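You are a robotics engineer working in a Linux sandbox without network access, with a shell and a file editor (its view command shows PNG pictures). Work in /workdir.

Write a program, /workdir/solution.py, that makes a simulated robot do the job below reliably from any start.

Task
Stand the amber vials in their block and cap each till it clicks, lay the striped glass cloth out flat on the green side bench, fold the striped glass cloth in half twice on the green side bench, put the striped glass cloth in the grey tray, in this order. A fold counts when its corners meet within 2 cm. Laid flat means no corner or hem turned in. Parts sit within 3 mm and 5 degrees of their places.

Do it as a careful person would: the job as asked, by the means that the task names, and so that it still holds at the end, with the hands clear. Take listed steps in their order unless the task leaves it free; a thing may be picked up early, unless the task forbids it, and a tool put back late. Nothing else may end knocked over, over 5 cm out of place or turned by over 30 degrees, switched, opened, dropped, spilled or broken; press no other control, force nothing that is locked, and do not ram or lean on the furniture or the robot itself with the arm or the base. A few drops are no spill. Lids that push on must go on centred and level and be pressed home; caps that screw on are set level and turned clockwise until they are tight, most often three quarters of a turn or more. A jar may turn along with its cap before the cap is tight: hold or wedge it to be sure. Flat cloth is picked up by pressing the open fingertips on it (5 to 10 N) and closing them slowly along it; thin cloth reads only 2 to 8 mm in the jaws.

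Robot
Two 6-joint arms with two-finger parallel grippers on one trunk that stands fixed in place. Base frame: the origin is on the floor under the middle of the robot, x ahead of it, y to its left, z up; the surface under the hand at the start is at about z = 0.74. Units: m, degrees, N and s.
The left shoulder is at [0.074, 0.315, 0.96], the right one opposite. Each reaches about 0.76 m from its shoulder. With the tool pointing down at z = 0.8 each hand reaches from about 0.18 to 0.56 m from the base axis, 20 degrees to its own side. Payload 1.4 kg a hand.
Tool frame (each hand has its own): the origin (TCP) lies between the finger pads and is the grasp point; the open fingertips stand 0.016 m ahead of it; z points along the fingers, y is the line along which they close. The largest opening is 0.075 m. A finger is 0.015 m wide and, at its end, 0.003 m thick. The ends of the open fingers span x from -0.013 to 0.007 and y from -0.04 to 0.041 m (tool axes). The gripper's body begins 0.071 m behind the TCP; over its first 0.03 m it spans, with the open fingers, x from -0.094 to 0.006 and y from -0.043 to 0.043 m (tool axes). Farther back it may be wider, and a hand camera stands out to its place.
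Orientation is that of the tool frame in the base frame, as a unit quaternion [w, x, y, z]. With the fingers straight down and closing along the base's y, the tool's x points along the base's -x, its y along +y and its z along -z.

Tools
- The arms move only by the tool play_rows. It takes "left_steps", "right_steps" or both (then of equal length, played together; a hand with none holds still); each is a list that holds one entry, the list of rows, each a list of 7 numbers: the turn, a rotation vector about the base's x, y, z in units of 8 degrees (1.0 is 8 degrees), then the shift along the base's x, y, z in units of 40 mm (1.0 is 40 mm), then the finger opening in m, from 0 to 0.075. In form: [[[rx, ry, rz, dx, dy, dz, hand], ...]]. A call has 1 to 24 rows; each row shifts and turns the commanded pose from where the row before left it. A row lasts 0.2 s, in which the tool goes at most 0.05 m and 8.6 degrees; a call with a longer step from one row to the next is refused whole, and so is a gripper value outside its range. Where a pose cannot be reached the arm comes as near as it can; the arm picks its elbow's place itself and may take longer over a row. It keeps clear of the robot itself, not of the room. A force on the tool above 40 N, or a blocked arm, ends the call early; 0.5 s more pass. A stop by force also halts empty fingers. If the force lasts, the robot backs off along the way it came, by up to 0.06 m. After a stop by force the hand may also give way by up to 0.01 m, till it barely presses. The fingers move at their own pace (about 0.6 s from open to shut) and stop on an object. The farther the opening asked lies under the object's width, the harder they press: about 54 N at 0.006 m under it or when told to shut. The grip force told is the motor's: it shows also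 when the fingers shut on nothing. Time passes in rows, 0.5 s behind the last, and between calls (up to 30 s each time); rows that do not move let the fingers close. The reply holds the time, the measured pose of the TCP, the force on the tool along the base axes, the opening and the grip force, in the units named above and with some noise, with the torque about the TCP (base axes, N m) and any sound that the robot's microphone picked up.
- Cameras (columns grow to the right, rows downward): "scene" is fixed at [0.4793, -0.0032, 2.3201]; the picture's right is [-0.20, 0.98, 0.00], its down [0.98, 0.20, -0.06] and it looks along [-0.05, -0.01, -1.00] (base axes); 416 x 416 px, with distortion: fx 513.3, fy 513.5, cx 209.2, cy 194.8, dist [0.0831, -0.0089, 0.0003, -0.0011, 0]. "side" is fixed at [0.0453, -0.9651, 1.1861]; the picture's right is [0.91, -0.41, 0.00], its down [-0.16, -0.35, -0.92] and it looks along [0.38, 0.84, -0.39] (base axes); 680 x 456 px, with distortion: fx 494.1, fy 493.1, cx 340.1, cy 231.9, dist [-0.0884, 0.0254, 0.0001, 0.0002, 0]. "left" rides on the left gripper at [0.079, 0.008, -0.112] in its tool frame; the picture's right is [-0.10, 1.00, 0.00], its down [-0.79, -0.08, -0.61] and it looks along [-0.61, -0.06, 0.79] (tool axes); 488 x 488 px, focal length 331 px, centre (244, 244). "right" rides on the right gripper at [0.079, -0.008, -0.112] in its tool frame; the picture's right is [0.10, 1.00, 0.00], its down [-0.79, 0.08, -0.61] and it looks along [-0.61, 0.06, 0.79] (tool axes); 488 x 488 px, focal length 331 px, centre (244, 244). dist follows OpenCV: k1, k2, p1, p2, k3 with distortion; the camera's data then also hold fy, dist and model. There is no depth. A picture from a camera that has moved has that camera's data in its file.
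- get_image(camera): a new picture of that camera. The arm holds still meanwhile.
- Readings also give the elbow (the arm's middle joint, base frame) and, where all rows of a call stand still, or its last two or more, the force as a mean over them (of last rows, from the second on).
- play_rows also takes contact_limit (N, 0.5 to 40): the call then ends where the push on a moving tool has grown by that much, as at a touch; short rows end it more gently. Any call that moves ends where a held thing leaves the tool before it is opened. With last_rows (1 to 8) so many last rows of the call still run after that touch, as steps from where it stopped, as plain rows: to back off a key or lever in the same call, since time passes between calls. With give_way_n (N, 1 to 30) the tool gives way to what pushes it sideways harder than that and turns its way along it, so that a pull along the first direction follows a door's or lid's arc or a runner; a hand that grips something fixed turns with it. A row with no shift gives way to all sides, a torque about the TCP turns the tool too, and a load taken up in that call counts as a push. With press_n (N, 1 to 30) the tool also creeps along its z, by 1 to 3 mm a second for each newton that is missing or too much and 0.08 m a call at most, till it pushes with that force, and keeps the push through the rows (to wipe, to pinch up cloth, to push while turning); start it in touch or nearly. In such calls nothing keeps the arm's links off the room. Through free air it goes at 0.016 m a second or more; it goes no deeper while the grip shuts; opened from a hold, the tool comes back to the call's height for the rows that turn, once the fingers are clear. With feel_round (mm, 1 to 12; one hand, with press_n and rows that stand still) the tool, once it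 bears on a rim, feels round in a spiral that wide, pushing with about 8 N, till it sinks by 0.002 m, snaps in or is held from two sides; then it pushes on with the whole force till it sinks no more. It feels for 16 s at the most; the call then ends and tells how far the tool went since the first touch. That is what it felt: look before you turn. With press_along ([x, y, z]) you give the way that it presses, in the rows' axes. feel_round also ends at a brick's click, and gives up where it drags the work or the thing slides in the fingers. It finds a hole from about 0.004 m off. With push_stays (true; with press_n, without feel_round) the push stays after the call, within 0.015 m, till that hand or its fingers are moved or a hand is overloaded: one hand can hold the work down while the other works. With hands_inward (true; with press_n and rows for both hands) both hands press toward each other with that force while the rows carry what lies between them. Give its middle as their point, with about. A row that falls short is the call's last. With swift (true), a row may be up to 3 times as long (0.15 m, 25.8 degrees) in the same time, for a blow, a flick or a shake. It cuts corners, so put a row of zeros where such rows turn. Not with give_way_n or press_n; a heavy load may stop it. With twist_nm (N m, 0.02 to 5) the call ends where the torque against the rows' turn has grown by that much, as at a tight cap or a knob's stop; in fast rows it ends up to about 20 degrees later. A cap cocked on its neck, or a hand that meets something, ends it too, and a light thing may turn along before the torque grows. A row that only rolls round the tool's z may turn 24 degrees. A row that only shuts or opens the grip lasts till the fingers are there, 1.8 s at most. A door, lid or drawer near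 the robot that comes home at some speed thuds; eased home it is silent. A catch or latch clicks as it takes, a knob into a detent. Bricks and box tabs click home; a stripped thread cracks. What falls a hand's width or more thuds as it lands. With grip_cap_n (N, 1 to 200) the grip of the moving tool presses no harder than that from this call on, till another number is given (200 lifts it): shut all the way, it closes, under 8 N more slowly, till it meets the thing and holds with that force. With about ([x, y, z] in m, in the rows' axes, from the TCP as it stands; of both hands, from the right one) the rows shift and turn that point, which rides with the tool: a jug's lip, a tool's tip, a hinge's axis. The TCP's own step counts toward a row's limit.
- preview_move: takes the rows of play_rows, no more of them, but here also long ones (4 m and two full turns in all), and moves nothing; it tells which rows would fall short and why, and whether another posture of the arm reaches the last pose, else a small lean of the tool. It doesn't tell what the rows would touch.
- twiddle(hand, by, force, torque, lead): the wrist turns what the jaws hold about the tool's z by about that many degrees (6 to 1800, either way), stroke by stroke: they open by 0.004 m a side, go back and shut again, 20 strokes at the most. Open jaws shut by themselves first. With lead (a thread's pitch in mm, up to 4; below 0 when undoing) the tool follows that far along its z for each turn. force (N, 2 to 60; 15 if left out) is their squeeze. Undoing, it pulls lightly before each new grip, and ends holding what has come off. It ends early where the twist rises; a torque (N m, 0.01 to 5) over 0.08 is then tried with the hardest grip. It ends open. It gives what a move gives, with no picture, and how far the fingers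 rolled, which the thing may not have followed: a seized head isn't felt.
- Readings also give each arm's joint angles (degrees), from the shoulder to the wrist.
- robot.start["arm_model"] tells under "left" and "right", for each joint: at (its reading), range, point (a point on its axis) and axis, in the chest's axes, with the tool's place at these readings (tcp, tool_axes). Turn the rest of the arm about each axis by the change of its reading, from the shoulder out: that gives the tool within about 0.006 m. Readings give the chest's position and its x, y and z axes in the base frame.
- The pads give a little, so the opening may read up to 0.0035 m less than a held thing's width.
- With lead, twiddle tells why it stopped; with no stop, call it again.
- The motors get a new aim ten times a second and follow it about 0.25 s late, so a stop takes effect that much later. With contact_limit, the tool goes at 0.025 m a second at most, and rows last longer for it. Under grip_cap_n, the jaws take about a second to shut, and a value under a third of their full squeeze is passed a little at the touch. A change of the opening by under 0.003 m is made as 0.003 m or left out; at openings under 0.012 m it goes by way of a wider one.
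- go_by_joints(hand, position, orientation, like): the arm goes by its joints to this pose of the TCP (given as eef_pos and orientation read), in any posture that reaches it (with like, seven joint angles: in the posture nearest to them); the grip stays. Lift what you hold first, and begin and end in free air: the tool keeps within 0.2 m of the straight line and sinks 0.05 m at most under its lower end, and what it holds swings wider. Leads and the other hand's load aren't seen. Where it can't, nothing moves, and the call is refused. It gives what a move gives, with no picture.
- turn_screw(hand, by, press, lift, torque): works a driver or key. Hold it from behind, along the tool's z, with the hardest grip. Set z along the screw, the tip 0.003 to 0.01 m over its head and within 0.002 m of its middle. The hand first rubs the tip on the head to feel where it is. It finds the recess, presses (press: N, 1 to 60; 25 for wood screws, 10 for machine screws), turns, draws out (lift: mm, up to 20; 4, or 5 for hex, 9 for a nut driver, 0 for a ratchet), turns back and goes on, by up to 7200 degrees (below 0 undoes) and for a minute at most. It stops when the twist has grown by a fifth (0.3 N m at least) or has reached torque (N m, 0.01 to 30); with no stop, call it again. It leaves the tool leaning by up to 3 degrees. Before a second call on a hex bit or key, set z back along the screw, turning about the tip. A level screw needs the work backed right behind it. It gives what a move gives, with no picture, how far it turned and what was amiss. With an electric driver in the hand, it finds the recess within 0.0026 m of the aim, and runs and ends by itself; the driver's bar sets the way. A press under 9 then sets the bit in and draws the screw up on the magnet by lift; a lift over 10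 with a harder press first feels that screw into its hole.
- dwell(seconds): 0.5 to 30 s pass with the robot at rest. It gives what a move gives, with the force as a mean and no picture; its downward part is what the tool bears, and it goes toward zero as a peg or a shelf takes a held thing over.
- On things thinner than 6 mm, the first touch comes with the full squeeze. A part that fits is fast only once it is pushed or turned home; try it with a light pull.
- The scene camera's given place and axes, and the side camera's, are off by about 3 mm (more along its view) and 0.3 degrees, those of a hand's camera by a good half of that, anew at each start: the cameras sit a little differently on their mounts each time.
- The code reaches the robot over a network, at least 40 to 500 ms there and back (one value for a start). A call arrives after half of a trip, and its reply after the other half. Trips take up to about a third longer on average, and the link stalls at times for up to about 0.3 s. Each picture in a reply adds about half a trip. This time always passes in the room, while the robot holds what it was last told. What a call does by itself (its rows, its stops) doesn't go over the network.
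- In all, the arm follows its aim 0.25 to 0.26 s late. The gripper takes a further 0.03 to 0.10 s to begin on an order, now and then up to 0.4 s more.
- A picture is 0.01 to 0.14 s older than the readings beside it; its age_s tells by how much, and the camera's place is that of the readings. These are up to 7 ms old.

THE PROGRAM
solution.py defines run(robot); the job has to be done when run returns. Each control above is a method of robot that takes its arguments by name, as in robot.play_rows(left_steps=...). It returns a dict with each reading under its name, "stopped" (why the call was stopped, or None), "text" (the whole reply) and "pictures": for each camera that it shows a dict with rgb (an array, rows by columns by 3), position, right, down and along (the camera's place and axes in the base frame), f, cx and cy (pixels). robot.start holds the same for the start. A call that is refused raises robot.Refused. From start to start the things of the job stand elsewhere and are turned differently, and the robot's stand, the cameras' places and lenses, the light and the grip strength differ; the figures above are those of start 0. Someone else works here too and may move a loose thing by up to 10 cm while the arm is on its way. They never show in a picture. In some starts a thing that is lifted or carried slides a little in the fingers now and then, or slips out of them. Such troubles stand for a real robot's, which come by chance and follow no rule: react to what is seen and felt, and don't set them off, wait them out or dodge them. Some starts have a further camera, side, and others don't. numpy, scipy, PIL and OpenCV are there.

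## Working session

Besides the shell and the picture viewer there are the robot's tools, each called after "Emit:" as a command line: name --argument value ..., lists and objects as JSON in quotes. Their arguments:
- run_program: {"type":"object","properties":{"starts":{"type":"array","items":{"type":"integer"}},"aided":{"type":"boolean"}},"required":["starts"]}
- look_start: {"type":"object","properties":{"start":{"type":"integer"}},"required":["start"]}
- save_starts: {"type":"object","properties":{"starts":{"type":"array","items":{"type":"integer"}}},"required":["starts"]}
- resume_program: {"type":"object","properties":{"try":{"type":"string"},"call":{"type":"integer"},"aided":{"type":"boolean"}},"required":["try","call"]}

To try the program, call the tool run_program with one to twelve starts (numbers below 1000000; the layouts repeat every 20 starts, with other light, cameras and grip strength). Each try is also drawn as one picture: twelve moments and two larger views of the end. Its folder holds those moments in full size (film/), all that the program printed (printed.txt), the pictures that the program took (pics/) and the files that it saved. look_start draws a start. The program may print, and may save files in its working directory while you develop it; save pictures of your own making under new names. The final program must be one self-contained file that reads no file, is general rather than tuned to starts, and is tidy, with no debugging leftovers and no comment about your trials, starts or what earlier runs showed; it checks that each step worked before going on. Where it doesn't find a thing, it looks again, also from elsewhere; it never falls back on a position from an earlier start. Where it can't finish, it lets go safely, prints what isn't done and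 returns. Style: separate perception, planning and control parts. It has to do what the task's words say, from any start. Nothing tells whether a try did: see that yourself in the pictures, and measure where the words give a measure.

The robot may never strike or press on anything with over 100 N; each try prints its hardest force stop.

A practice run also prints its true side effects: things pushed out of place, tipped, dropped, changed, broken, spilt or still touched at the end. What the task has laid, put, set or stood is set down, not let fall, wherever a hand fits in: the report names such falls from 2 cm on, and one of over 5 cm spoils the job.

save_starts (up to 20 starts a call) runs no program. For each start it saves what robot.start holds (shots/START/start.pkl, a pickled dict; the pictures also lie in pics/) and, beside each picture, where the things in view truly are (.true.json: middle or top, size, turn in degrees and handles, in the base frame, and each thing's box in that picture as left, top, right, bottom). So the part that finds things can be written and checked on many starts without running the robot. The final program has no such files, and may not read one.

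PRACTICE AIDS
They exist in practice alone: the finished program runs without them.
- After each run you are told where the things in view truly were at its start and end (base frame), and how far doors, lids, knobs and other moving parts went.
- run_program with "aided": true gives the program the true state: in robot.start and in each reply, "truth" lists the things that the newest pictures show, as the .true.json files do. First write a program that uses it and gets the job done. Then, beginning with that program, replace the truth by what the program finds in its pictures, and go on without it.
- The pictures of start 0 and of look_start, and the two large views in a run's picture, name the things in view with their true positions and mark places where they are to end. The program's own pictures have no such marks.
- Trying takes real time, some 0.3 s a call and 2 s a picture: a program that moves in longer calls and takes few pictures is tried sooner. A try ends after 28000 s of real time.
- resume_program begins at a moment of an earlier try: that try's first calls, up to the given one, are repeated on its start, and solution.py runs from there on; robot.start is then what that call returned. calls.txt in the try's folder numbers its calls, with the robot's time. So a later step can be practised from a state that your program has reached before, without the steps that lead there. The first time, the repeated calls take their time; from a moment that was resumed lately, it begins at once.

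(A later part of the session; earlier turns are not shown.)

```bash
cd /workdir; cat src/e_ucloth.py; cat src/d_ucloth.py; cat src/c_uplan.py
```

```text
# =====================================================================================================
# The job: making room for the cloth
# =====================================================================================================

OPT = dict(press=8.0, unpress=5.0, wide=0.05, along=0, unpinch=1, hangs=1, side=1, second=0.07, taut=0.012, stow=0)


class Mover:
    """Slides the tray or the block along the bench, and back again."""

    def __init__(self, tips, mark, hand):
        self.tips, self.arms, self.model, self.hand = tips, tips.arms, tips.arms.model[hand], hand
        self.mark, self.home = mark, None
        if hand == "right":
            self.name, self.size, self.top = "tray", TRAY_SIZE, TRAY_TOP - 0.01
            self.handle, self.heading, self.width = vec(0, TRAY_SIZE[1] / 2 - 0.003, BENCH_Z + 0.012), 0.0, 0.003
        else:
            self.name, self.size, self.top = "block", BLOCK_SIZE, BLOCK_TOP
            self.handle, self.heading, self.width = vec(0, 0, BENCH_Z + 0.007), -90.0, BLOCK_SIZE[0]

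    def rim(self):
        return self.mark.placed(rectangle(self.size, self.top, 0.01, 0.0)[0])

    def fits(self, view):
        view = copy.copy(view)
        view.clear = view.clear.copy()
        if self.name == "block":
            hide_vials(view, self.mark)
        return self.mark.follow(view, (14, 8, 4, 2)) > 0.5

    def find(self):
        """Looks where it stands now."""
        mark, before = self.mark, self.mark.pose
        for turn in (0, 30, -30):
            pose = gaze(self.model, at_height(before, self.top), 0.2 + 0.8 * max(self.size), turn, 0, 130)
            if pose is None:
                continue
            self.tips.go({self.hand: pose})
            view = self.arms.picture(self.hand)
            for start in (before, None):
                mark.pose = find_box(view, self.size, self.top, range(-45, 46, 5))[1] if start is None else start
                if mark.pose is not None and self.fits(view):
                    note(self.name, mark.pose, turn, start is None)
                    return
        mark.pose = before
        raise Trouble("the %s was not found" % self.name)

    def slide(self, goal):
        arms, hand, wide = self.arms, self.hand, min(self.width + 0.027, OPEN)
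        for tilt in range(0, 46, 5):
            poses = [(self.mark.placed(self.handle, (*pose, 0)) - R @ TIP, R) for pose in np.linspace(self.mark.pose, goal, 5)
                     for R in [tool_axes(np.degrees(pose[2]) + self.heading, tilt)]]
            if min(self.model.margin(p + z * UP, R) for p, R in poses for z in (0, 0.07)) > 3:
                break
        else:
            raise Trouble("the %s is out of reach" % self.name)
        self.tips.go({hand: (poses[0][0] + 0.035 * UP, poses[0][1])}, wide)
        arms.settle(hand, within=0.002)
        stopped = arms.move(hand, *poses[0], speed=0.04)
        if not stopped and arms.pose(hand)[0][2] < poses[0][0][2] + 0.008:
            arms.send({hand: [(*arms.told[hand], opening) for opening in (*np.linspace(wide, self.width, 4), 0, 0)]})
            note("  rim", arms.opening(hand))
            if arms.opening(hand) > max(self.width - 0.005, 0.0005):
                arms.through([{hand: pose} for pose in poses[1:]], speed=0.06)
            arms.relax(hand)
            arms.hold({hand: wide}, rows=2)
        arms.move(hand, *moved(self.model, arms.goal[hand], 0.07 * UP), speed=0.08)
        self.mark.pose = vec(*goal)

    def bring(self, goal):
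        self.home = self.mark.pose if self.home is None else self.home
        for _ in range(4):
            if norm((self.mark.pose - goal) / (0.015, 0.012, 0.08)) < 1:
                return
            self.slide(goal)
            self.find()
        raise Trouble("the %s could not be moved" % self.name)

    def put_back(self):
        if self.home is not None:
            self.find()
            self.bring(self.home)


# =====================================================================================================
# The job: the cloth
# =====================================================================================================

class ClothWork:
    """Spreads the cloth, folds it twice and puts it in the tray."""

    def __init__(self, place):
        self.arms, self.survey, self.models = place.arms, place.survey, place.models
        self.tips = Fingertips(self.arms)
        self.tray, self.block = Mover(self.tips, self.survey.tray, "right"), Mover(self.tips, self.survey.block, "left")
        self.edge = self.survey.bench.pose[0]
        self.near, self.middle, self.tries = max(self.edge + 0.025, 0.28), 0.0, 0

    def spot(self, ahead, left=0.0, height=0.0):
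        """A point measured from the middle of the near edge of the cloth's place."""
        return vec(self.near + ahead, self.middle + left, BENCH_Z + height)

    def make_room(self):
        """Chooses the cloth's place before the robot, and slides the block and the tray out of it."""
        tray, block = self.survey.tray, self.survey.block
        self.tips.park("left")
        least, most = self.survey.ends[0] + 0.57, self.block.rim()[:, 1].min() - 0.29
        if most < max(least, -0.115):
            self.block.find()
            self.block.bring(block.pose + (0, max(least, -0.05) - most, 0))
            self.tips.park("left")
            most = self.block.rim()[:, 1].min() - 0.29
        self.middle = min(-0.05 if least < -0.02 else max(least, 0.05), most)
        self.tray.find()
        goal = vec(max(self.edge + 0.18, 0.45), min(self.middle - 0.31 - TRAY_SIZE[1] / 2, tray.pose[1]), 0)
        if self.tray.rim()[:, 1].max() > self.middle - 0.3 or tray.pose[0] > goal[0] + 0.06:
            self.tray.bring(goal)

    def room(self):
        posts = [(x, y, 0.026, VIAL_TOP) for x, y, _ in self.survey.block.placed(hole_centres())]
        return Room(posts + [(x, y, 0.004, TRAY_TOP) for x, y, _ in self.tray.rim()], self.survey)

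    def nearer_hand(self, point):
        return min(HANDS, key=lambda hand: self.models[hand].distance(point))

    def views(self, targets, distance=0.42):
        """Pictures from above of {hand: point}."""
        poses = {h: gaze(self.models[h], p, distance, -self.models[h].radial(p), 0, 110) for h, p in targets.items()}
        poses = {hand: pose for hand, pose in poses.items() if pose is not None}
        if poses:
            self.tips.go(poses)
        return [self.arms.picture(hand) for hand in poses]

    def look(self):
        """Maps the cloth, looking on where its outline runs out of sight or where it is not found."""
        views = [view for ahead in (0.06, 0.26) for view in self.views({h: self.spot(ahead, 0.17 * SIDE[h]) for h in HANDS})]
        elsewhere = [self.spot(0.15, -0.45), self.spot(0.15, 0.45), self.spot(-0.05), self.spot(0.42)]
        for _ in range(5):
            seen = ClothMap(views, self.survey)
            unseen = seen.unseen_rim() if seen.found() else []
            if seen.found() and len(unseen) < 8 or not seen.found() and not elsewhere:
                break
            target = unseen[len(unseen) // 2] if seen.found() else elsewhere.pop(0)
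            hand = self.nearer_hand(target)
            self.tips.park(other(hand))
            views += self.views({hand: target})
        show(seen, "look", views)
        if not seen.found():
            raise Trouble("the cloth was not found")
        return seen

    # ----- spreading -----

    def trail(self, hand):
        """Lets the cloth hang from one hand and lays it out in a line, so that its lowest corner shows."""
        tips, side, model = self.tips, SIDE[hand], self.models[hand]
        end = turned(model, self.spot(0.3, 0.25 * side), 0.0)
        for back in np.arange(0.19, -0.1, -0.03):
            way = end[:3] - vec(max(self.edge + 0.05, 0.27), self.middle - back * side, BENCH_Z)
            path = plan_lay(end, unit(way), 0.55, norm(way))
            if reachable(model, path):
                break
        tips.park(other(hand))
        tips.carry({hand: shifted(end, (0.4 - end[0], 0.1 * side - end[1], 0.4)) if tips.tip(hand)[2] > BENCH_Z + 0.2
                    else np.r_[at_height(tips.tip(hand), BENCH_Z + 0.3), tips.angles[hand][0], 0, 0]},
                   {hand: shifted(path[0], 0.1 * unit(way) + 0.03 * UP)}, {hand: path[0]})
        self.arms.hold({hand: 0.0}, rows=3)
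        truth("hung")
        tips.carry(*[{hand: place} for place in path[1:]])
        tips.release(hand)

    def hang(self, seen, avoid=None):
        """Pinches the cloth where it sticks out, away from the given point, and trails it."""
        options = []
        for rank, tip in enumerate(seen.tips()[:5]):
            hand, inward = self.nearer_hand(tip), seen.inward(tip)
            cost, place = plan_pinch(self.models[hand], self.room(), tip + 0.03 * inward, bearing(inward))
            options += [(cost + (0.5 * rank if avoid is None else -20 * norm(tip - avoid)), rank, hand, place)] * (place is not None)
        if not options:
            raise Trouble("the cloth is out of reach")
        _, _, hand, place = sorted(options)[self.tries % min(len(options), 3)]
        self.tips.park(other(hand))
        mark_places({hand: place})
        self.tips.hover({hand: place}, 0.06)
        self.tries += 1
        self.tips.pinch({hand: place}, 0.06)
        self.tries = 0
        self.trail(hand)
        return self.tips.tip(hand)

    def pair(self, centre, apart, headings):
        return {h: turned(self.models[h], centre + SIDE[h] * apart / 2 * LEFT, headings[h]) for h in HANDS}

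    def stretch(self, height, headings):
        """Lifts the cloth with both hands and parts them until it is taut. Tells how far apart they then are."""
        tips, centre, apart = self.tips, self.spot(0.14, 0, height), self.tips.apart() - 0.025
        between = (tips.tip("left") + tips.tip("right") + centre) / 3
        tips.carry({h: shifted(tips.place(h), 0.06 * UP + 0.008 * unit(between - tips.tip(h))) for h in HANDS},
                   self.pair(centre, apart, headings))
        while tips.apart() > apart - 0.014 and apart < 0.6:
            apart += 0.025
            tips.carry(self.pair(centre, apart, headings))
        note("  taut %.3f %.3f" % (apart, tips.apart())); truth("taut")
        return tips.apart()

    def lay_pair(self, ends, way, hang, nearest, lean=0.0):
        """Lays what hangs from both hands, with as long a run as the arms and the bench allow."""
        farthest = min(0.74, self.edge + BENCH_DEPTH - 0.06)
        for run in np.arange(hang + 0.12, 0.1, -0.015):
            paths = {h: plan_lay(ends[h], way, hang, run, lean) for h in HANDS}
            if all(nearest < paths[h][0][0] < farthest and reachable(self.models[h], paths[h]) for h in HANDS):
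                break
        note("  lay", way[0], "hang %.3f run %.3f" % (hang, run))
        self.tips.carry({h: shifted(paths[h][0], 0.01 * UP) for h in HANDS}, speed=0.12)
        self.arms.hold({h: 0.0 for h in HANDS}, rows=4)
        self.tips.carry(*[{h: paths[h][k] for h in HANDS} for k in range(3)], speed=0.12)

    def spread_by(self, seen, left, right, side, is_edge):
        """Takes the cloth by two tips, stretches it and lays it so that it trails on this side (1: beyond the hands)."""
        turn, places, wide = 90 - bearing(left - right), {}, OPT["wide"]
        for hand, tip in zip(HANDS, (left, right)):
            inward = seen.inward(tip)
            point, wish = tip + 0.028 * inward, bearing(inward)
            along, body = SIDE[hand] * unit(right - left), side * np.cross(unit(left - right), UP)
            if is_edge and OPT["along"] and inward @ body > 0.5:
                point, wish = tip + (wide / 2 + 0.002) * along + 0.016 * body, bearing(body)
            places[hand] = plan_pinch(self.models[hand], self.room(), point, wish, turn)[1]
        if any(place is None for place in places.values()):
            raise Trouble("the cloth is out of reach")
        mark_places(places)
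        self.tips.hover(places, wide)
        self.tips.pinch(places, wide)
        headings = {h: places[h][3] + turn for h in HANDS}
        apart = self.stretch(0.36 if is_edge else 0.42, headings)
        hang = CLOTH_WIDTH - 0.018 if is_edge else 0.29 if apart > 0.51 else 0.36
        end = self.spot(0.02 if is_edge else 0.04) if side > 0 else self.spot(CLOTH_WIDTH - 0.02)
        ends = self.pair(end, apart + (OPT["taut"] if is_edge else 0.0), headings)
        self.lay_pair(ends, -side * AHEAD, hang, 0.22 if is_edge or apart > 0.51 else max(self.edge, 0.22))
        if is_edge and OPT["unpinch"]:
            self.tips.smooth_out(HANDS, wide)
        else:
            self.tips.release(*HANDS)

    def spread(self, least=0):
        """Works the cloth from a heap to a diagonal, from there to a long edge, and by its edges till it lies flat."""
        best, stale, passes, last_side, held, hangs = 0.0, 0, 0, 0, None, 0
        for _ in range(30):
            try:
                seen = self.look()
                quad, edges = Quad(seen), seen.long_edges() if seen.area > 0.36 else []
                tell_quad(quad, edges)
                if quad.is_flat() and passes >= least or quad.is_open() and passes >= 4:
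                    return quad
                best, stale = max(best, seen.area), 0 if seen.area > best + 0.04 else stale + 1
                if edges and (stale < 3 or quad.is_open()):
                    _, left, right, side = max(edges, key=lambda edge: edge[0] - 0.3 * (edge[3] == last_side))
                    vary("edge")
                    self.spread_by(seen, left, right, side, True)
                    last_side, passes = side, passes + 1
                elif seen.pairs() and stale < 3 and (hangs >= OPT["hangs"] or seen.area > 0.36):
                    vary("pair")
                    self.spread_by(seen, *seen.pairs()[0], OPT["side"], False)
                    last_side = 0
                else:
                    vary("hang")
                    held, best, passes, last_side, hangs = self.hang(seen, held), 0.0, 0, 0, hangs + 1
            except Trouble as trouble:
                note("TROUBLE", trouble)
                self.let_go()
        raise Trouble("the cloth could not be laid flat")

    # ----- folding -----

    def fold(self, quad, layers):
        """Lifts the cloth by the two ends of its middle line and lays it down doubled, the crease toward the robot."""
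        tips, models, ends, wide = self.tips, self.models, quad.midline(), (0.05, OPT["second"])[layers - 1]
        axis, centre = bearing(ends[1] - ends[0]), ends.mean(axis=0)
        far = "left" if centre[1] + 0.004 * axis > 0 else "right"
        near, side, depth = other(far), SIDE[far], (0.02, 0.016)[layers - 1] * direction(axis)
        places = {far: level_place(models[far], ends[1] - depth, axis),
                  near: level_place(models[near], ends[0] + depth, axis, (15, 30)[layers - 1])}
        if any(place is None for place in places.values()):
            raise Trouble("the cloth's middle line is out of reach")
        mark_places(places); note("  midline", np.round(ends[:, :2] * 1e3).tolist())
        tips.go({near: lookout(models[near], -15, -20)}, wide)
        for hand in places:
            tips.hover({hand: places[hand]}, wide)
        tips.pinch(places, wide)
        if layers > 1 and min(map(self.arms.opening, HANDS)) < 0.0028:
            raise Trouble("the fingers did not catch both layers")
        hang = (CLOTH_LENGTH, CLOTH_WIDTH)[layers - 1] / 2 - wide / 2
        apart, lifted = norm(ends[1] - ends[0] - 2 * depth) + 0.004, centre + (hang + 0.04) * UP
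        tilts = {far: (places[far][4], -10 * (layers - 1)), near: (places[near][4], 25 * (layers - 1))}

        def held(middle, part):
            turn = axis + part * (90 * side - axis)
            return {h: turned(models[h], middle + way * apart / 2 * direction(turn), turn, np.interp(part, (0, 1), tilts[h]))
                    for h, way in ((far, 1), (near, -1))}

        end = vec(max(self.near + 0.04, 0.36), 0.05 * side, BENCH_Z)
        over = at_height(end + 0.16 * AHEAD, lifted[2])
        tips.carry(held(lifted, 0), speed=0.1)
        truth("lifted")
        tips.carry(*[held(lifted + part * (over - lifted), part) for part in np.linspace(0, 1, 5)[1:]], speed=0.1)
        truth("turned")
        self.lay_pair(held(end, 1), -AHEAD, hang, 0.22, lean=35)
        truth("laid")
        tips.release(*HANDS)

    def stow(self, quad):
        """Takes the folded cloth by its last crease and draws it over the tray's rim into the tray."""
        tips, tray, model = self.tips, self.survey.tray, self.models["right"]
        self.tray.find()
        depth, wide = ((0.012, 0.05), (0.02, 0.065))[OPT["stow"]]
        place = level_place(model, quad.midline()[0] + depth * quad.ahead, bearing(quad.left))
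        if place is None:
            raise Trouble("the folded cloth is out of reach")
        tips.park("left")
        tips.hover({"right": place}, wide)
        tips.pinch({"right": place}, wide)
        yaw = float(np.degrees(tray.pose[2]))
        path = [vec(*tray.placed((0, y, BENCH_Z + z)), yaw, 0, roll)
                for y, z, roll in ((0.33, 0.23, 0), (0.3, 0.2, 0), (0.08, 0.125, 0), (-0.08, 0.018, 25))]
        tips.carry({"right": shifted(place, 0.06 * quad.ahead + 0.23 * UP)}, {"right": path[0]}, speed=0.1)
        truth("carried")
        tips.carry(*[{"right": place} for place in path[1:]], speed=0.1)
        truth("laid")
        tips.release("right")

    def let_go(self):
        """After a step that did not work: lays down what is held, and frees the hands."""
        arms, tips = self.arms, self.tips
        holders, shut = [hand for hand in HANDS if tips.holds(hand)], [hand for hand in HANDS if arms.jaws[hand] == 0]
        try:
            if holders and max(tips.tip(hand)[2] for hand in holders) < BENCH_Z + 0.05:
                tips.smooth_out(shut, 0.05)
            elif len(holders) == 1:
                self.trail(holders[0])
            elif holders:
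                pairs = [self.pair(self.spot(ahead, 0, height), max(tips.apart() - 0.02, 0.24), dict.fromkeys(HANDS, 0.0))
                         for ahead, height in ((0.1, 0.35), (0.27, 0.015))]
                tips.carry(*pairs)
        except Trouble as trouble:
            note("TROUBLE in let_go", trouble)
        low = [hand for hand in HANDS if arms.jaws[hand] == 0]
        if low:
            tips.release(*low)


class Fingertips:
    """Pinches cloth, carries it and lets it go."""

    def __init__(self, arms):
        self.arms, self.angles = arms, {hand: np.zeros(3) for hand in HANDS}

    def place(self, hand):
        p, R = self.arms.goal[hand]
        return vec(*(p + R @ TIP), *self.angles[hand])

    def tip(self, hand):
        p, R = self.arms.pose(hand)
        return p + R @ TIP

    def apart(self):
        return norm(self.tip("left") - self.tip("right"))

    def holds(self, hand):
        return self.arms.jaws[hand] == 0 and self.arms.opening(hand) > 0.0002

    def through(self, stations, speed):
        stopped = self.arms.through(stations, speed=speed)
        if stopped:
            raise Trouble("the hands were stopped: " + stopped)

    def go(self, poses, jaws=OPEN):
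        """Takes empty hands to {hand: pose}, well above all that is on the bench."""
        arms, height = self.arms, BENCH_Z + 0.12

        def high(hand, pose):
            return pose if pose[0][2] > height - 0.01 else moved(arms.model[hand], pose, (height - pose[0][2]) * UP)

        stations = [{h: high(h, arms.goal[h]) for h in poses if arms.goal[h][0][2] <= height - 0.01},
                    {h: (*high(h, pose), jaws) for h, pose in poses.items()},
                    {h: pose for h, pose in poses.items() if pose[0][2] <= height - 0.01}]
        self.through([station for station in stations if station], 0.22)

    def park(self, *hands):
        self.go({hand: lookout(self.arms.model[hand], 45, 45) for hand in hands})

    def carry(self, *stops, speed=0.15):
        """Moves hands that hold the cloth through stops, each {hand: place}."""
        arms, hands = self.arms, list(stops[0])
        places = {h: np.array([self.place(h)] + [stop[h] for stop in stops]) for h in hands}
        steps = [np.diff(places[h], axis=0) for h in hands]
        seconds = np.max([np.maximum(np.linalg.norm(s[:, :3], axis=1) / speed, np.linalg.norm(s[:, 3:], axis=1) / 35)
                          for s in steps], axis=0)
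        counts = np.maximum(np.ceil(seconds / ROW_TIME), 1).astype(int)
        poses = {h: plan_carry(arms.model[h], arms.goal[h], places[h], counts) for h in hands}
        if any(track is None for track in poses.values()):
            note(places)
            raise Trouble("a place is out of reach")
        self.angles.update({h: places[h][-1, 3:] for h in hands})
        stopped = arms.follow({h: [(p, R, 0.0) for p, R in poses[h]] for h in hands})
        if stopped:
            raise Trouble("the hands were stopped: " + stopped)
        if not all(map(self.holds, hands)):
            raise Trouble("the cloth slipped out of the fingers")

    def over(self, places, height):
        """The poses at this height over {hand: place}."""
        poses = {h: (place[:3] - R @ TIP, R) for h, place in places.items() for R in [tool_axes(*place[3:])]}
        return {h: (p + height * UP, R) if height < 0.021 else moved(self.arms.model[h], (p, R), height * UP)
                for h, (p, R) in poses.items()}

    def hover(self, places, wide):
        """Brings the open fingertips close over {hand: place}."""
        self.go(self.over(places, 0.05), wide)
        self.through([self.over(places, 0.015)], 0.1)
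        self.arms.settle(*places, within=0.002)

    def rub(self, places, first, last, newtons):
        """Presses the fingertips down, slowly changes their opening, and lifts them a little.

        Two hands meanwhile move along the line between them, so that they neither pull nor push the cloth there."""
        arms, drift = self.arms, {hand: np.zeros(3) for hand in places}
        for hand in places if len(places) > 1 else ():
            way = unit((places[other(hand)] - places[hand])[:3])
            drift[hand] = (first - last) / 2 * abs(direction(places[hand][3] + 90) @ way) * way
        self.through([self.over(places, -0.001)], 0.04)
        arms.push({h: -newtons * UP for h in places}, rows=2)
        note("  pressed", *[(h[0], np.round((self.tip(h) - places[h][:3]) * 1e3), np.round(places[h][3:5]), arms.force(h)[2]) for h in places])
        parts = np.r_[np.linspace(0, 1, int(abs(last - first) / 0.007) + 2)[1:], 1, 1]
        if arms.send({h: [(arms.told[h][0] + s * drift[h], arms.told[h][1], first + s * (last - first)) for s in parts] for h in places}):
            arms.push({h: -newtons * UP for h in places}, rows=2)
            arms.hold({h: last for h in places}, rows=4)
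        self.through([self.over({h: shifted(place, drift[h]) for h, place in places.items()}, 0.02)], 0.06)
        self.angles.update({h: place[3:] for h, place in places.items()})

    def pinch(self, places, wide):
        self.rub(places, wide, 0.0, OPT["press"])
        note("  lifted", *[(h[0], self.arms.opening(h)) for h in places])
        if not all(map(self.holds, places)):
            raise Trouble("the fingers did not catch the cloth")

    def smooth_out(self, hands, wide):
        """Lets go of cloth that is held just over the bench, and draws out the pleat that the pinch made."""
        places = {h: level_place(self.arms.model[h], at_height(self.place(h), BENCH_Z), *self.angles[h][:2]) for h in hands}
        if any(place is None for place in places.values()):
            return self.release(*hands)
        self.through([self.over(places, 0.008)], 0.06)
        self.rub(places, 0.0, wide, OPT["unpress"])

    def release(self, *hands):
        """Opens the fingers and draws them back."""
        arms = self.arms
        arms.send({h: [(*arms.told[h], opening) for opening in (0.008, 0.016, 0.025)] for h in hands})
        arms.through([{h: moved(arms.model[h], arms.goal[h], 0.01 * UP - 0.045 * arms.goal[h][1][:, 2]) for h in hands}], speed=0.1)


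# =====================================================================================================
# Planning: holding cloth. A place is (x, y, z, heading, tilt, roll) of a hand's fingertips.
# =====================================================================================================

TIP = vec(0.003, 0.0, 0.016)
AHEAD, LEFT = vec(1, 0, 0), vec(0, 1, 0)
SIDE = {"left": 1.0, "right": -1.0}
MOST_TWIST = 108.0


def other(hand):
    return HANDS[1 - HANDS.index(hand)]


def shifted(place, by):
    return place + np.r_[by, 0, 0, 0]


def least_angle(model, tip, axes_at, most):
    """The smallest angle at which the arm reaches the tip with these axes, or None."""
    def reached(angle):
        R = axes_at(angle)
        return model.margin(tip - R @ TIP, R) > 3

    good = next((angle for angle in sorted(range(-30, most + 1, 5), key=abs) if reached(angle)), None)
    if good:
        bad = good - 5 * np.sign(good)
        for _ in range(4):
            good, bad = ((good + bad) / 2, bad) if reached((good + bad) / 2) else (good, (good + bad) / 2)
    return good


def level_place(model, point, heading, tilt=0.0):
    """The place with both fingertips level on this point and a tilt as near to the given one as the arm reaches, or None."""
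    extra = least_angle(model, at_height(point, BENCH_Z + 0.02), lambda angle: tool_axes(heading, tilt + angle), int(50 - tilt))
    return None if extra is None else vec(*point[:3], heading, tilt + extra, 0)


def leaning(model, tip, axes):
    """The pose with the fingertips here and these axes, but leaning away from the arm's base as far as it must."""
    axis = np.cross(direction(model.radial(tip)), UP)

    def axes_at(angle):
        return rot(np.radians(angle) * axis) @ axes

    angle = least_angle(model, tip, axes_at, 45 if tip[2] < BENCH_Z + 0.04 else 100)
    return None if angle is None else (tip - axes_at(angle) @ TIP, axes_at(angle))


def carry_pose(model, place):
    return leaning(model, place[:3], tool_axes(*place[3:]))


def moved(model, pose, by):
    """The pose shifted by so much, leaning if it must."""
    p, R = pose
    return leaning(model, p + R @ TIP + by, R) or (p + by, R)


def turned(model, point, heading, tilt=0.0):
    """The place at this point whose heading is as near to the given one as the wrist allows."""
    radial = model.radial(point)
    return vec(*point, radial + np.clip(heading - radial, -MOST_TWIST, MOST_TWIST), tilt, 0)


def reachable(model, places):
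    return all(carry_pose(model, place) is not None for a, b in zip(places, places[1:]) for place in np.linspace(a, b, 4))


def plan_carry(model, start, stops, counts):
    """Poses from the start pose through the places, with so many rows from each to the next; None if out of reach."""
    places = np.vstack([np.linspace(a, b, count + 1)[1:] for a, b, count in zip(stops, stops[1:], counts)])
    poses = [carry_pose(model, place) for place in np.vstack([stops[0], places])]
    if any(pose is None for pose in poses):
        return None
    first = rotvec(start[1] @ poses[0][1].T)
    fade = min(1 + np.degrees(norm(first)) / 5, len(places))
    axes = [rot(first * max(1 - row / fade, 0)) @ R for row, (_, R) in enumerate(poses)][1:]
    return [(place[:3] - R @ TIP, R) for place, R in zip(places, axes)]


def plan_pinch(model, room, point, wish, turn=0.0):
    """(cost, place) for a pinch at the point that closes about across the wished heading and is then turned by so much."""
    cloud, best = hand_cloud(model, 0.06), (np.inf, None)
    for change, flip in ((change, flip) for change in sorted(range(-90, 91, 15), key=abs) for flip in (0, 180)):
        twist = wrap(wish + change + flip - model.radial(point))
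        cost = (change / 30) ** 2 + abs(twist) / 300 + max(abs(twist) - 100, abs(twist + turn) - 100, 0) / 20
        place = level_place(model, point, model.radial(point) + twist) if cost < best[0] else None
        if place is not None:
            gap = room.clearance(point + (cloud - TIP) @ tool_axes(*place[3:]).T)
            cost += abs(place[4]) / 25 + (3 * max(1 - gap / 0.01, 0)) ** 2
            best = (cost, place) if cost < best[0] else best
    return best


def plan_lay(end, way, hang, run, lean=0.0):
    """Places for laying what hangs this far below the fingertips, as they go so far along the way to the end.

    The path is shallow where the cloth touches down, so that its end trails and does not curl under."""
    ramp = np.clip(run - hang + 0.045, 0.09, 0.16)
    roll = lean * np.sign(np.cross(way, direction(end[3]))[2])
    return [shifted(end, (hang + 0.018) * UP - run * way), shifted(end, (hang - 0.035) * UP - (run - ramp) * way),
            end + (0, 0, 0.008 + 0.0002 * lean, 0, 0, roll)]
```

```bash
cd /workdir; cat src/a_geom.py src/d_ctrl.py
```

```text
import copy

import cv2
import numpy as np
from scipy import ndimage
from scipy.optimize import least_squares, linear_sum_assignment
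from scipy.spatial.transform import Rotation

# =====================================================================================================
# Geometry and kinematics
# =====================================================================================================

HANDS = ("left", "right")
BENCH_Z = 0.74
OPEN = 0.075
UP = np.array([0.0, 0.0, 1.0])
DOWN = np.diag([-1.0, 1.0, -1.0])


def vec(*values):
    return np.array(values, float)


def unit(v):
    v = np.asarray(v, float)
    return v / max(np.linalg.norm(v), 1e-12)


def norm(v):
    return float(np.linalg.norm(v))


def at_height(p, z):
    return vec(p[0], p[1], z)


def rot(v):
    return cv2.Rodrigues(np.asarray(v, float))[0]


def rotvec(R):
    return Rotation.from_matrix(R).as_rotvec()


def wrap(degrees):
    return (degrees + 180.0) % 360.0 - 180.0


def bearing(v):
    return float(np.degrees(np.arctan2(v[1], v[0])))


def direction(degrees):
    return vec(np.cos(np.radians(degrees)), np.sin(np.radians(degrees)), 0.0)


def tool_axes(heading, tilt=0.0, roll=0.0):
    """Fingers down, swung by tilt toward the heading (where the hand camera looks), rolled about the heading."""
    h, t, r = np.radians([heading, tilt, roll])
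    return rot([0, 0, h]) @ rot([r, 0, 0]) @ rot([0, -t, 0]) @ DOWN


class Kinematics:
    """One arm's joint chain, from the arm model that the robot reports."""

    def __init__(self, model, chest):
        used = [0, 1, 3, 4, 5, 6]
        points = np.array(model["point"], float)[used] + chest
        axes = np.array([unit(model["axis"][i]) for i in used])
        tcp, R = np.array(model["tcp"], float) + chest, np.array(model["tool_axes"], float).T
        for j, angle in enumerate(np.radians(np.array(model["at"])[used])):
            back = rot(-angle * axes[j])
            points[j + 1:] = points[j] + (points[j + 1:] - points[j]) @ back.T
            axes[j + 1:] = axes[j + 1:] @ back.T
            tcp, R = points[j] + back @ (tcp - points[j]), back @ R
        self.points, self.axes, self.tcp, self.R = points, np.round(axes), tcp, np.round(R)
        self.limits = np.radians(np.array(model["range"], float)[used])
        self.base = points[0, :2]
        self.wrist = vec(points[5, 0], points[0, 1], points[5, 2])
        self.wrist_in_tool = self.R.T @ (self.wrist - tcp)

    def chain(self, q):
        """Joint points, joint axes, TCP and tool axes at joint angles q (radians)."""
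        R, shift = np.eye(3), np.zeros(3)
        points, axes = np.empty((6, 3)), np.empty((6, 3))
        for j in range(6):
            points[j], axes[j] = R @ self.points[j] + shift, R @ self.axes[j]
            R = R @ rot(q[j] * self.axes[j])
            shift = points[j] - R @ self.points[j]
        return points, axes, R @ self.tcp + shift, R @ self.R

    def forward(self, q):
        return self.chain(q)[2:]

    def solve(self, p, R, offsets=0.0):
        """Joint angles for a tool pose, and how far (degrees) the tightest joint stays inside its range."""
        P = self.points
        wrist = p + R @ self.wrist_in_tool
        out = wrist[:2] - self.base
        swing = np.arctan2(out[1], out[0])
        local = rot([0, 0, -swing]) @ R
        pitch = np.arctan2(local[0, 2], local[2, 2]) % (2 * np.pi)
        yaw = np.arccos(np.clip(local[1, 2] * self.R[1, 2], -1, 1))
        rest = (rot([0, pitch, 0]) @ rot(yaw * self.axes[4])).T @ local @ self.R.T
        roll = np.arctan2(rest[0, 2], rest[0, 0])
        last = self.wrist[2] - P[3, 2]
        r = np.hypot(*out) - (P[1, 0] - P[0, 0]) - last * np.sin(pitch)
        z = wrist[2] - P[1, 2] - last * np.cos(pitch)
        upper, fore = P[2, 2] - P[1, 2], np.hypot(*(P[3] - P[2])[[0, 2]])
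        cosine = (r * r + z * z - upper ** 2 - fore ** 2) / (2 * upper * fore)
        bend = np.arccos(np.clip(cosine, -1, 1))
        shoulder = np.arctan2(r, z) - np.arctan2(fore * np.sin(bend), upper + fore * np.cos(bend))
        elbow = bend - np.arctan2(*(P[3] - P[2])[[0, 2]])
        q = vec(swing * self.axes[0, 2], shoulder, elbow, pitch - shoulder - elbow, yaw, roll)
        read = q - offsets
        margin = min((read - self.limits[:, 0]).min(), (self.limits[:, 1] - read).min(), (bend - 0.2) / 2)
        return q, float(np.degrees(margin)) - 100 * max(cosine - 1, 0)

    def radial(self, p):
        return bearing(np.asarray(p)[:2] - self.base)

    def distance(self, p):
        return norm(np.asarray(p)[:2] - self.base)


class ArmModel(Kinematics):
    """Kinematics with what calibration finds: joint offsets, sag, the camera's seat and the error at mid-reach."""

    USUAL = np.r_[np.radians([0, -0.3, 0.8, 0, 0, 0, 0.45, 0.15]), np.zeros(9)]
    SPREAD = np.r_[np.radians([0.6, 0.5, 0.8, 2.0, 2.0, 2.0, 0.25, 0.15]), 0.0018, 0.0018, 0.0025, [0.003] * 3,
                   [0.002] * 3]

    def __init__(self, start, hand):
        super().__init__(start["arm_model"][hand], np.array(start["chest position"], float))
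        picture, model = start["pictures"][hand], start["arm_model"][hand]
        tool = Rotation.from_matrix(np.array(model["tool_axes"], float).T).as_matrix()
        camera = Rotation.from_matrix(np.column_stack([picture[k] for k in ("right", "down", "along")])).as_matrix()
        self.seat = tool.T @ (np.array(picture["position"]) - start[hand + "_eef_pos"]), tool.T @ camera
        self.errors = self.USUAL.copy()
        self.middle = vec(self.base[0] + 0.39, self.base[1], 0.8)
        self.middle_joints, self.shifts = self.solve(self.middle, DOWN)[0], {}

    def shift(self):
        """The offset of the whole arm with which its error at mid-reach is the calibrated one."""
        key, q = self.errors[:8].tobytes(), self.middle_joints
        if key not in self.shifts:
            self.shifts = {key: self.middle - self.forward(q + self.deviation(q))[0]}
        return self.shifts[key] + self.errors[14:]

    def deviation(self, q):
        e = self.errors
        return e[:6] + vec(0, e[6] * (np.sin(q[1]) - 0.6), 0, e[7] * np.tanh(4 * np.sin(q[1:4].sum())), 0, 0)

    def pose(self, q):
        """The tool's true pose at the joint readings q."""
        p, R = self.forward(q + self.deviation(q))
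        return p + self.shift(), R

    def joints(self, p, R):
        """The joint readings at which the tool truly has this pose."""
        q = self.solve(p - self.shift(), R)[0]
        return q - self.deviation(q - self.deviation(q))

    def margin(self, p, R):
        return self.solve(p - self.shift(), R, self.errors[:6])[1]

    def true_seat(self):
        return self.seat[0] + self.seat[1] @ self.errors[8:11], self.seat[1] @ rot(self.errors[11:14])

    def camera(self, p, R):
        position, axes = self.true_seat()
        return p + R @ position, R @ axes


FINGERTIPS = np.array([[0.004, -0.0395, 0.0139], [0.004, 0.0395, 0.0139]])


def gripper_slabs(opening):
    """The fingers and the gripper's body as convex pieces of eight corners each, in the tool's axes."""
    fin = [(0.016, -0.007, 0.003), (-0.004, -0.024, 0.009), (-0.026, -0.05, 0.017), (-0.045, -0.094, 0.028),
           (-0.058, -0.094, 0.028)]
    slabs = [[(x, side * (opening / 2 + y), z) for z, far, thick in pair for x in (0.007, far) for y in (0, thick)]
             for pair in zip(fin, fin[1:]) for side in (-1, 1)]
    for zs, half in (((-0.056, -0.068), opening / 2 + 0.028), ((-0.068, -0.085), 0.048)):
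        slabs.append([(x, y, z) for z in zs for x in (0.007, -0.094) for y in (-half, half)])
    return np.array(slabs)


# =====================================================================================================
# Control
# =====================================================================================================

ROW_SHIFT, ROW_TURN, ROW_TIME, ROWS_PER_CALL = 0.04, 8.0, 0.2, 24
JOINT_STIFFNESS = vec(80, 80, 80, 10, 10, 10)


class Trouble(Exception):
    """A step that did not work."""


class Friction:
    """How far an arm's joints trail their command: by an offset, and by a lag against the way each last moved."""

    def __init__(self):
        self.state = np.column_stack([np.zeros(6), np.radians([0.18, 0.8, 0.55, 0.4, 0.35, 0.3])])
        self.doubt = np.tile(np.diag(np.radians([0.3, 0.1]) ** 2), (6, 1, 1))
        self.side = np.zeros(6)

    def commands(self, at, command, path):
        """Joint commands with which joints that stand at these angles follow the path."""
        commands = []
        for wanted in path:
            moving = np.abs(wanted - at) > np.radians(0.06)
            self.side, at = np.where(moving, np.sign(wanted - at), self.side), np.where(moving, wanted, at)
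            command = np.where(moving, wanted + self.state[:, 0] + self.side * self.state[:, 1], command)
            commands.append(command)
        return commands

    def blur(self, degrees):
        self.doubt[:, 0, 0] += np.radians(degrees) ** 2

    def learn(self, trail):
        for j in np.nonzero(self.side)[0]:
            slope = vec(1, self.side[j])
            gain = self.doubt[j] @ slope / (slope @ self.doubt[j] @ slope + np.radians(0.18) ** 2)
            self.state[j] += gain * (trail[j] - slope @ self.state[j])
            self.doubt[j] += np.diag(np.radians([0.04, 0.01]) ** 2) - np.outer(gain, slope @ self.doubt[j])


class Arms:
    """Moves the two hands. All poses are true ones; the arm models turn them into the robot's own."""

    def __init__(self, robot):
        self.robot, self.reading, self.heard = robot, robot.start, ""
        self.model = {h: ArmModel(robot.start, h) for h in HANDS}
        self.friction = {h: Friction() for h in HANDS}
        self.told = {h: self.read(h) for h in HANDS}
        self.goal = {h: self.pose(h) for h in HANDS}
        self.jaws = {h: OPEN for h in HANDS}

    def read(self, hand):
        w, x, y, z = self.reading[hand + "_orientation"]
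        return np.array(self.reading[hand + "_eef_pos"], float), Rotation.from_quat([x, y, z, w]).as_matrix()

    def joints(self, hand):
        return self.model[hand].solve(*self.read(hand))[0]

    def pose(self, hand):
        return self.model[hand].pose(self.joints(hand))

    def opening(self, hand):
        return float(self.reading[hand + "_opening"])

    def force(self, hand):
        return np.array(self.reading.get(hand + "_mean force", self.reading[hand + "_force"]), float)

    def picture(self, camera, **options):
        picture = self.robot.get_image(camera=camera)["pictures"][camera]
        return HandView(picture, self.model[camera], self.opening(camera), **options) if camera in HANDS else View(picture)

    def send(self, tracks, **options):
        """Plays one commanded (position, axes, opening) per row and hand. Tells why it stopped, if it did."""
        rows, paths = {h: [] for h in tracks}, {h: [self.told[h]] for h in tracks}
        for row in zip(*tracks.values()):
            steps = {h: (rotvec(R @ paths[h][-1][1].T), p - paths[h][-1][0]) for h, (p, R, _) in zip(tracks, row)}
            parts = int(max(max(np.degrees(norm(turn)) / 8.5, norm(shift) / 0.049) for turn, shift in steps.values())) + 1
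            for (hand, (turn, shift)), (_, _, jaws) in list(zip(steps.items(), row)) * parts:
                values = *np.degrees(turn) / parts / ROW_TURN, *shift / parts / ROW_SHIFT, np.clip(jaws, 0, OPEN)
                rows[hand].append([round(float(v), 6) for v in values])
                paths[hand].append((paths[hand][-1][0] + shift / parts, rot(turn / parts) @ paths[hand][-1][1]))
        count, self.heard = len(next(iter(rows.values()))), ""
        size = int(np.ceil(count / np.ceil(count / ROWS_PER_CALL)))
        for first in range(0, count, size):
            self.reading = self.robot.play_rows(**{h + "_steps": [rows[h][first:first + size]] for h in rows}, **options)
            self.heard += self.reading["text"]
            for hand in rows:
                self.jaws[hand], self.told[hand] = rows[hand][first:first + size][-1][6], paths[hand][first:first + size + 1][-1]
            stopped = self.reading["stopped"] or next((key for key in self.reading if "out of reach" in key), None)
            if stopped:
                self.relax(*rows)
                return stopped
        return None

    def relax(self, *hands):
        """Makes the pose that a hand has got to its command and its goal, so that it no longer presses or pulls."""
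        for hand in hands:
            at, self.told[hand] = self.reading, self.read(hand)
            try:
                self.reading = self.robot.go_by_joints(hand=hand, position=at[hand + "_eef_pos"],
                                                       orientation=at[hand + "_orientation"], like=at[hand + "_joint angles"])
            except self.robot.Refused:
                self.friction[hand].blur(1.0)
            self.goal[hand], self.friction[hand].side = self.pose(hand), np.zeros(6)

    def follow(self, tracks, **options):
        """Leads the hands along true (position, axes, opening) rows, allowing for the joints' friction."""
        commanded = {}
        for hand, track in tracks.items():
            model, path = self.model[hand], [self.model[hand].joints(p, R) for p, R, _ in track]
            commands = self.friction[hand].commands(self.joints(hand), model.solve(*self.told[hand])[0], path)
            commanded[hand] = [(*model.forward(q), row[2]) for q, row in zip(commands, track)]
            self.friction[hand].blur(0.1 * min(norm(path[-1] - self.joints(hand)), 1.0))
            self.goal[hand] = track[-1][:2]
        return self.send(commanded, **options)

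    def through(self, stations, speed=0.2, **options):
        """Moves through stations, each {hand: (position, axes[, opening])}; the hands arrive together."""
        return self.follow(plan_rows(self.model, self.goal, self.jaws, stations, speed), **options)

    def move(self, hand, p, R=None, jaws=None, **options):
        R = self.goal[hand][1] if R is None else R
        return self.through([{hand: (p, R, self.jaws[hand] if jaws is None else jaws)}], **options)

    def shift(self, hand, by, **options):
        return self.move(hand, self.goal[hand][0] + by, **options)

    def hold(self, jaws, rows=1, **options):
        """Keeps the commands and sets the {hand: opening}."""
        return self.send({h: [(*self.told[h], jaws[h])] * rows for h in jaws}, **options)

    def settle(self, *hands, within=0.001, tries=2):
        """Brings hands that are in free air closer to their goals."""
        for attempt in range(tries + 1):
            tracks = {}
            for hand in hands:
                self.friction[hand].learn(self.model[hand].solve(*self.told[hand])[0] - self.joints(hand))
                (p, R), (goal, axes) = self.pose(hand), self.goal[hand]
                if norm(p - goal) > within or norm(rotvec(R @ axes.T)) > 12 * within:
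                    tracks[hand] = [(goal, axes, self.jaws[hand])]
            if not tracks or attempt == tries or self.follow(tracks):
                return

    def lead(self, hand, force):
        """By how much the joints' commands must lead the joints for this force at the TCP."""
        points, axes, tcp, _ = self.model[hand].chain(self.joints(hand))
        return np.cross(axes, tcp - points) @ force / JOINT_STIFFNESS

    def push(self, forces, rows=4):
        """Adds {hand: force} to what the hands exert."""
        tracks = {}
        for hand, force in forces.items():
            model, lead = self.model[hand], self.lead(hand, force)
            told = model.solve(*self.told[hand])[0]
            tracks[hand] = [(*model.forward(told + lead * min(k / rows, 1)), self.jaws[hand]) for k in range(1, rows + 2)]
        return self.send(tracks)

    def feel_down(self, hand, newtons):
        """Presses what is held down and feels round until it sinks."""
        if not self.hold({hand: self.jaws[hand]}, rows=2, press_n=newtons, press_along=[0, 0, -1], feel_round=5):
            self.relax(hand)
```

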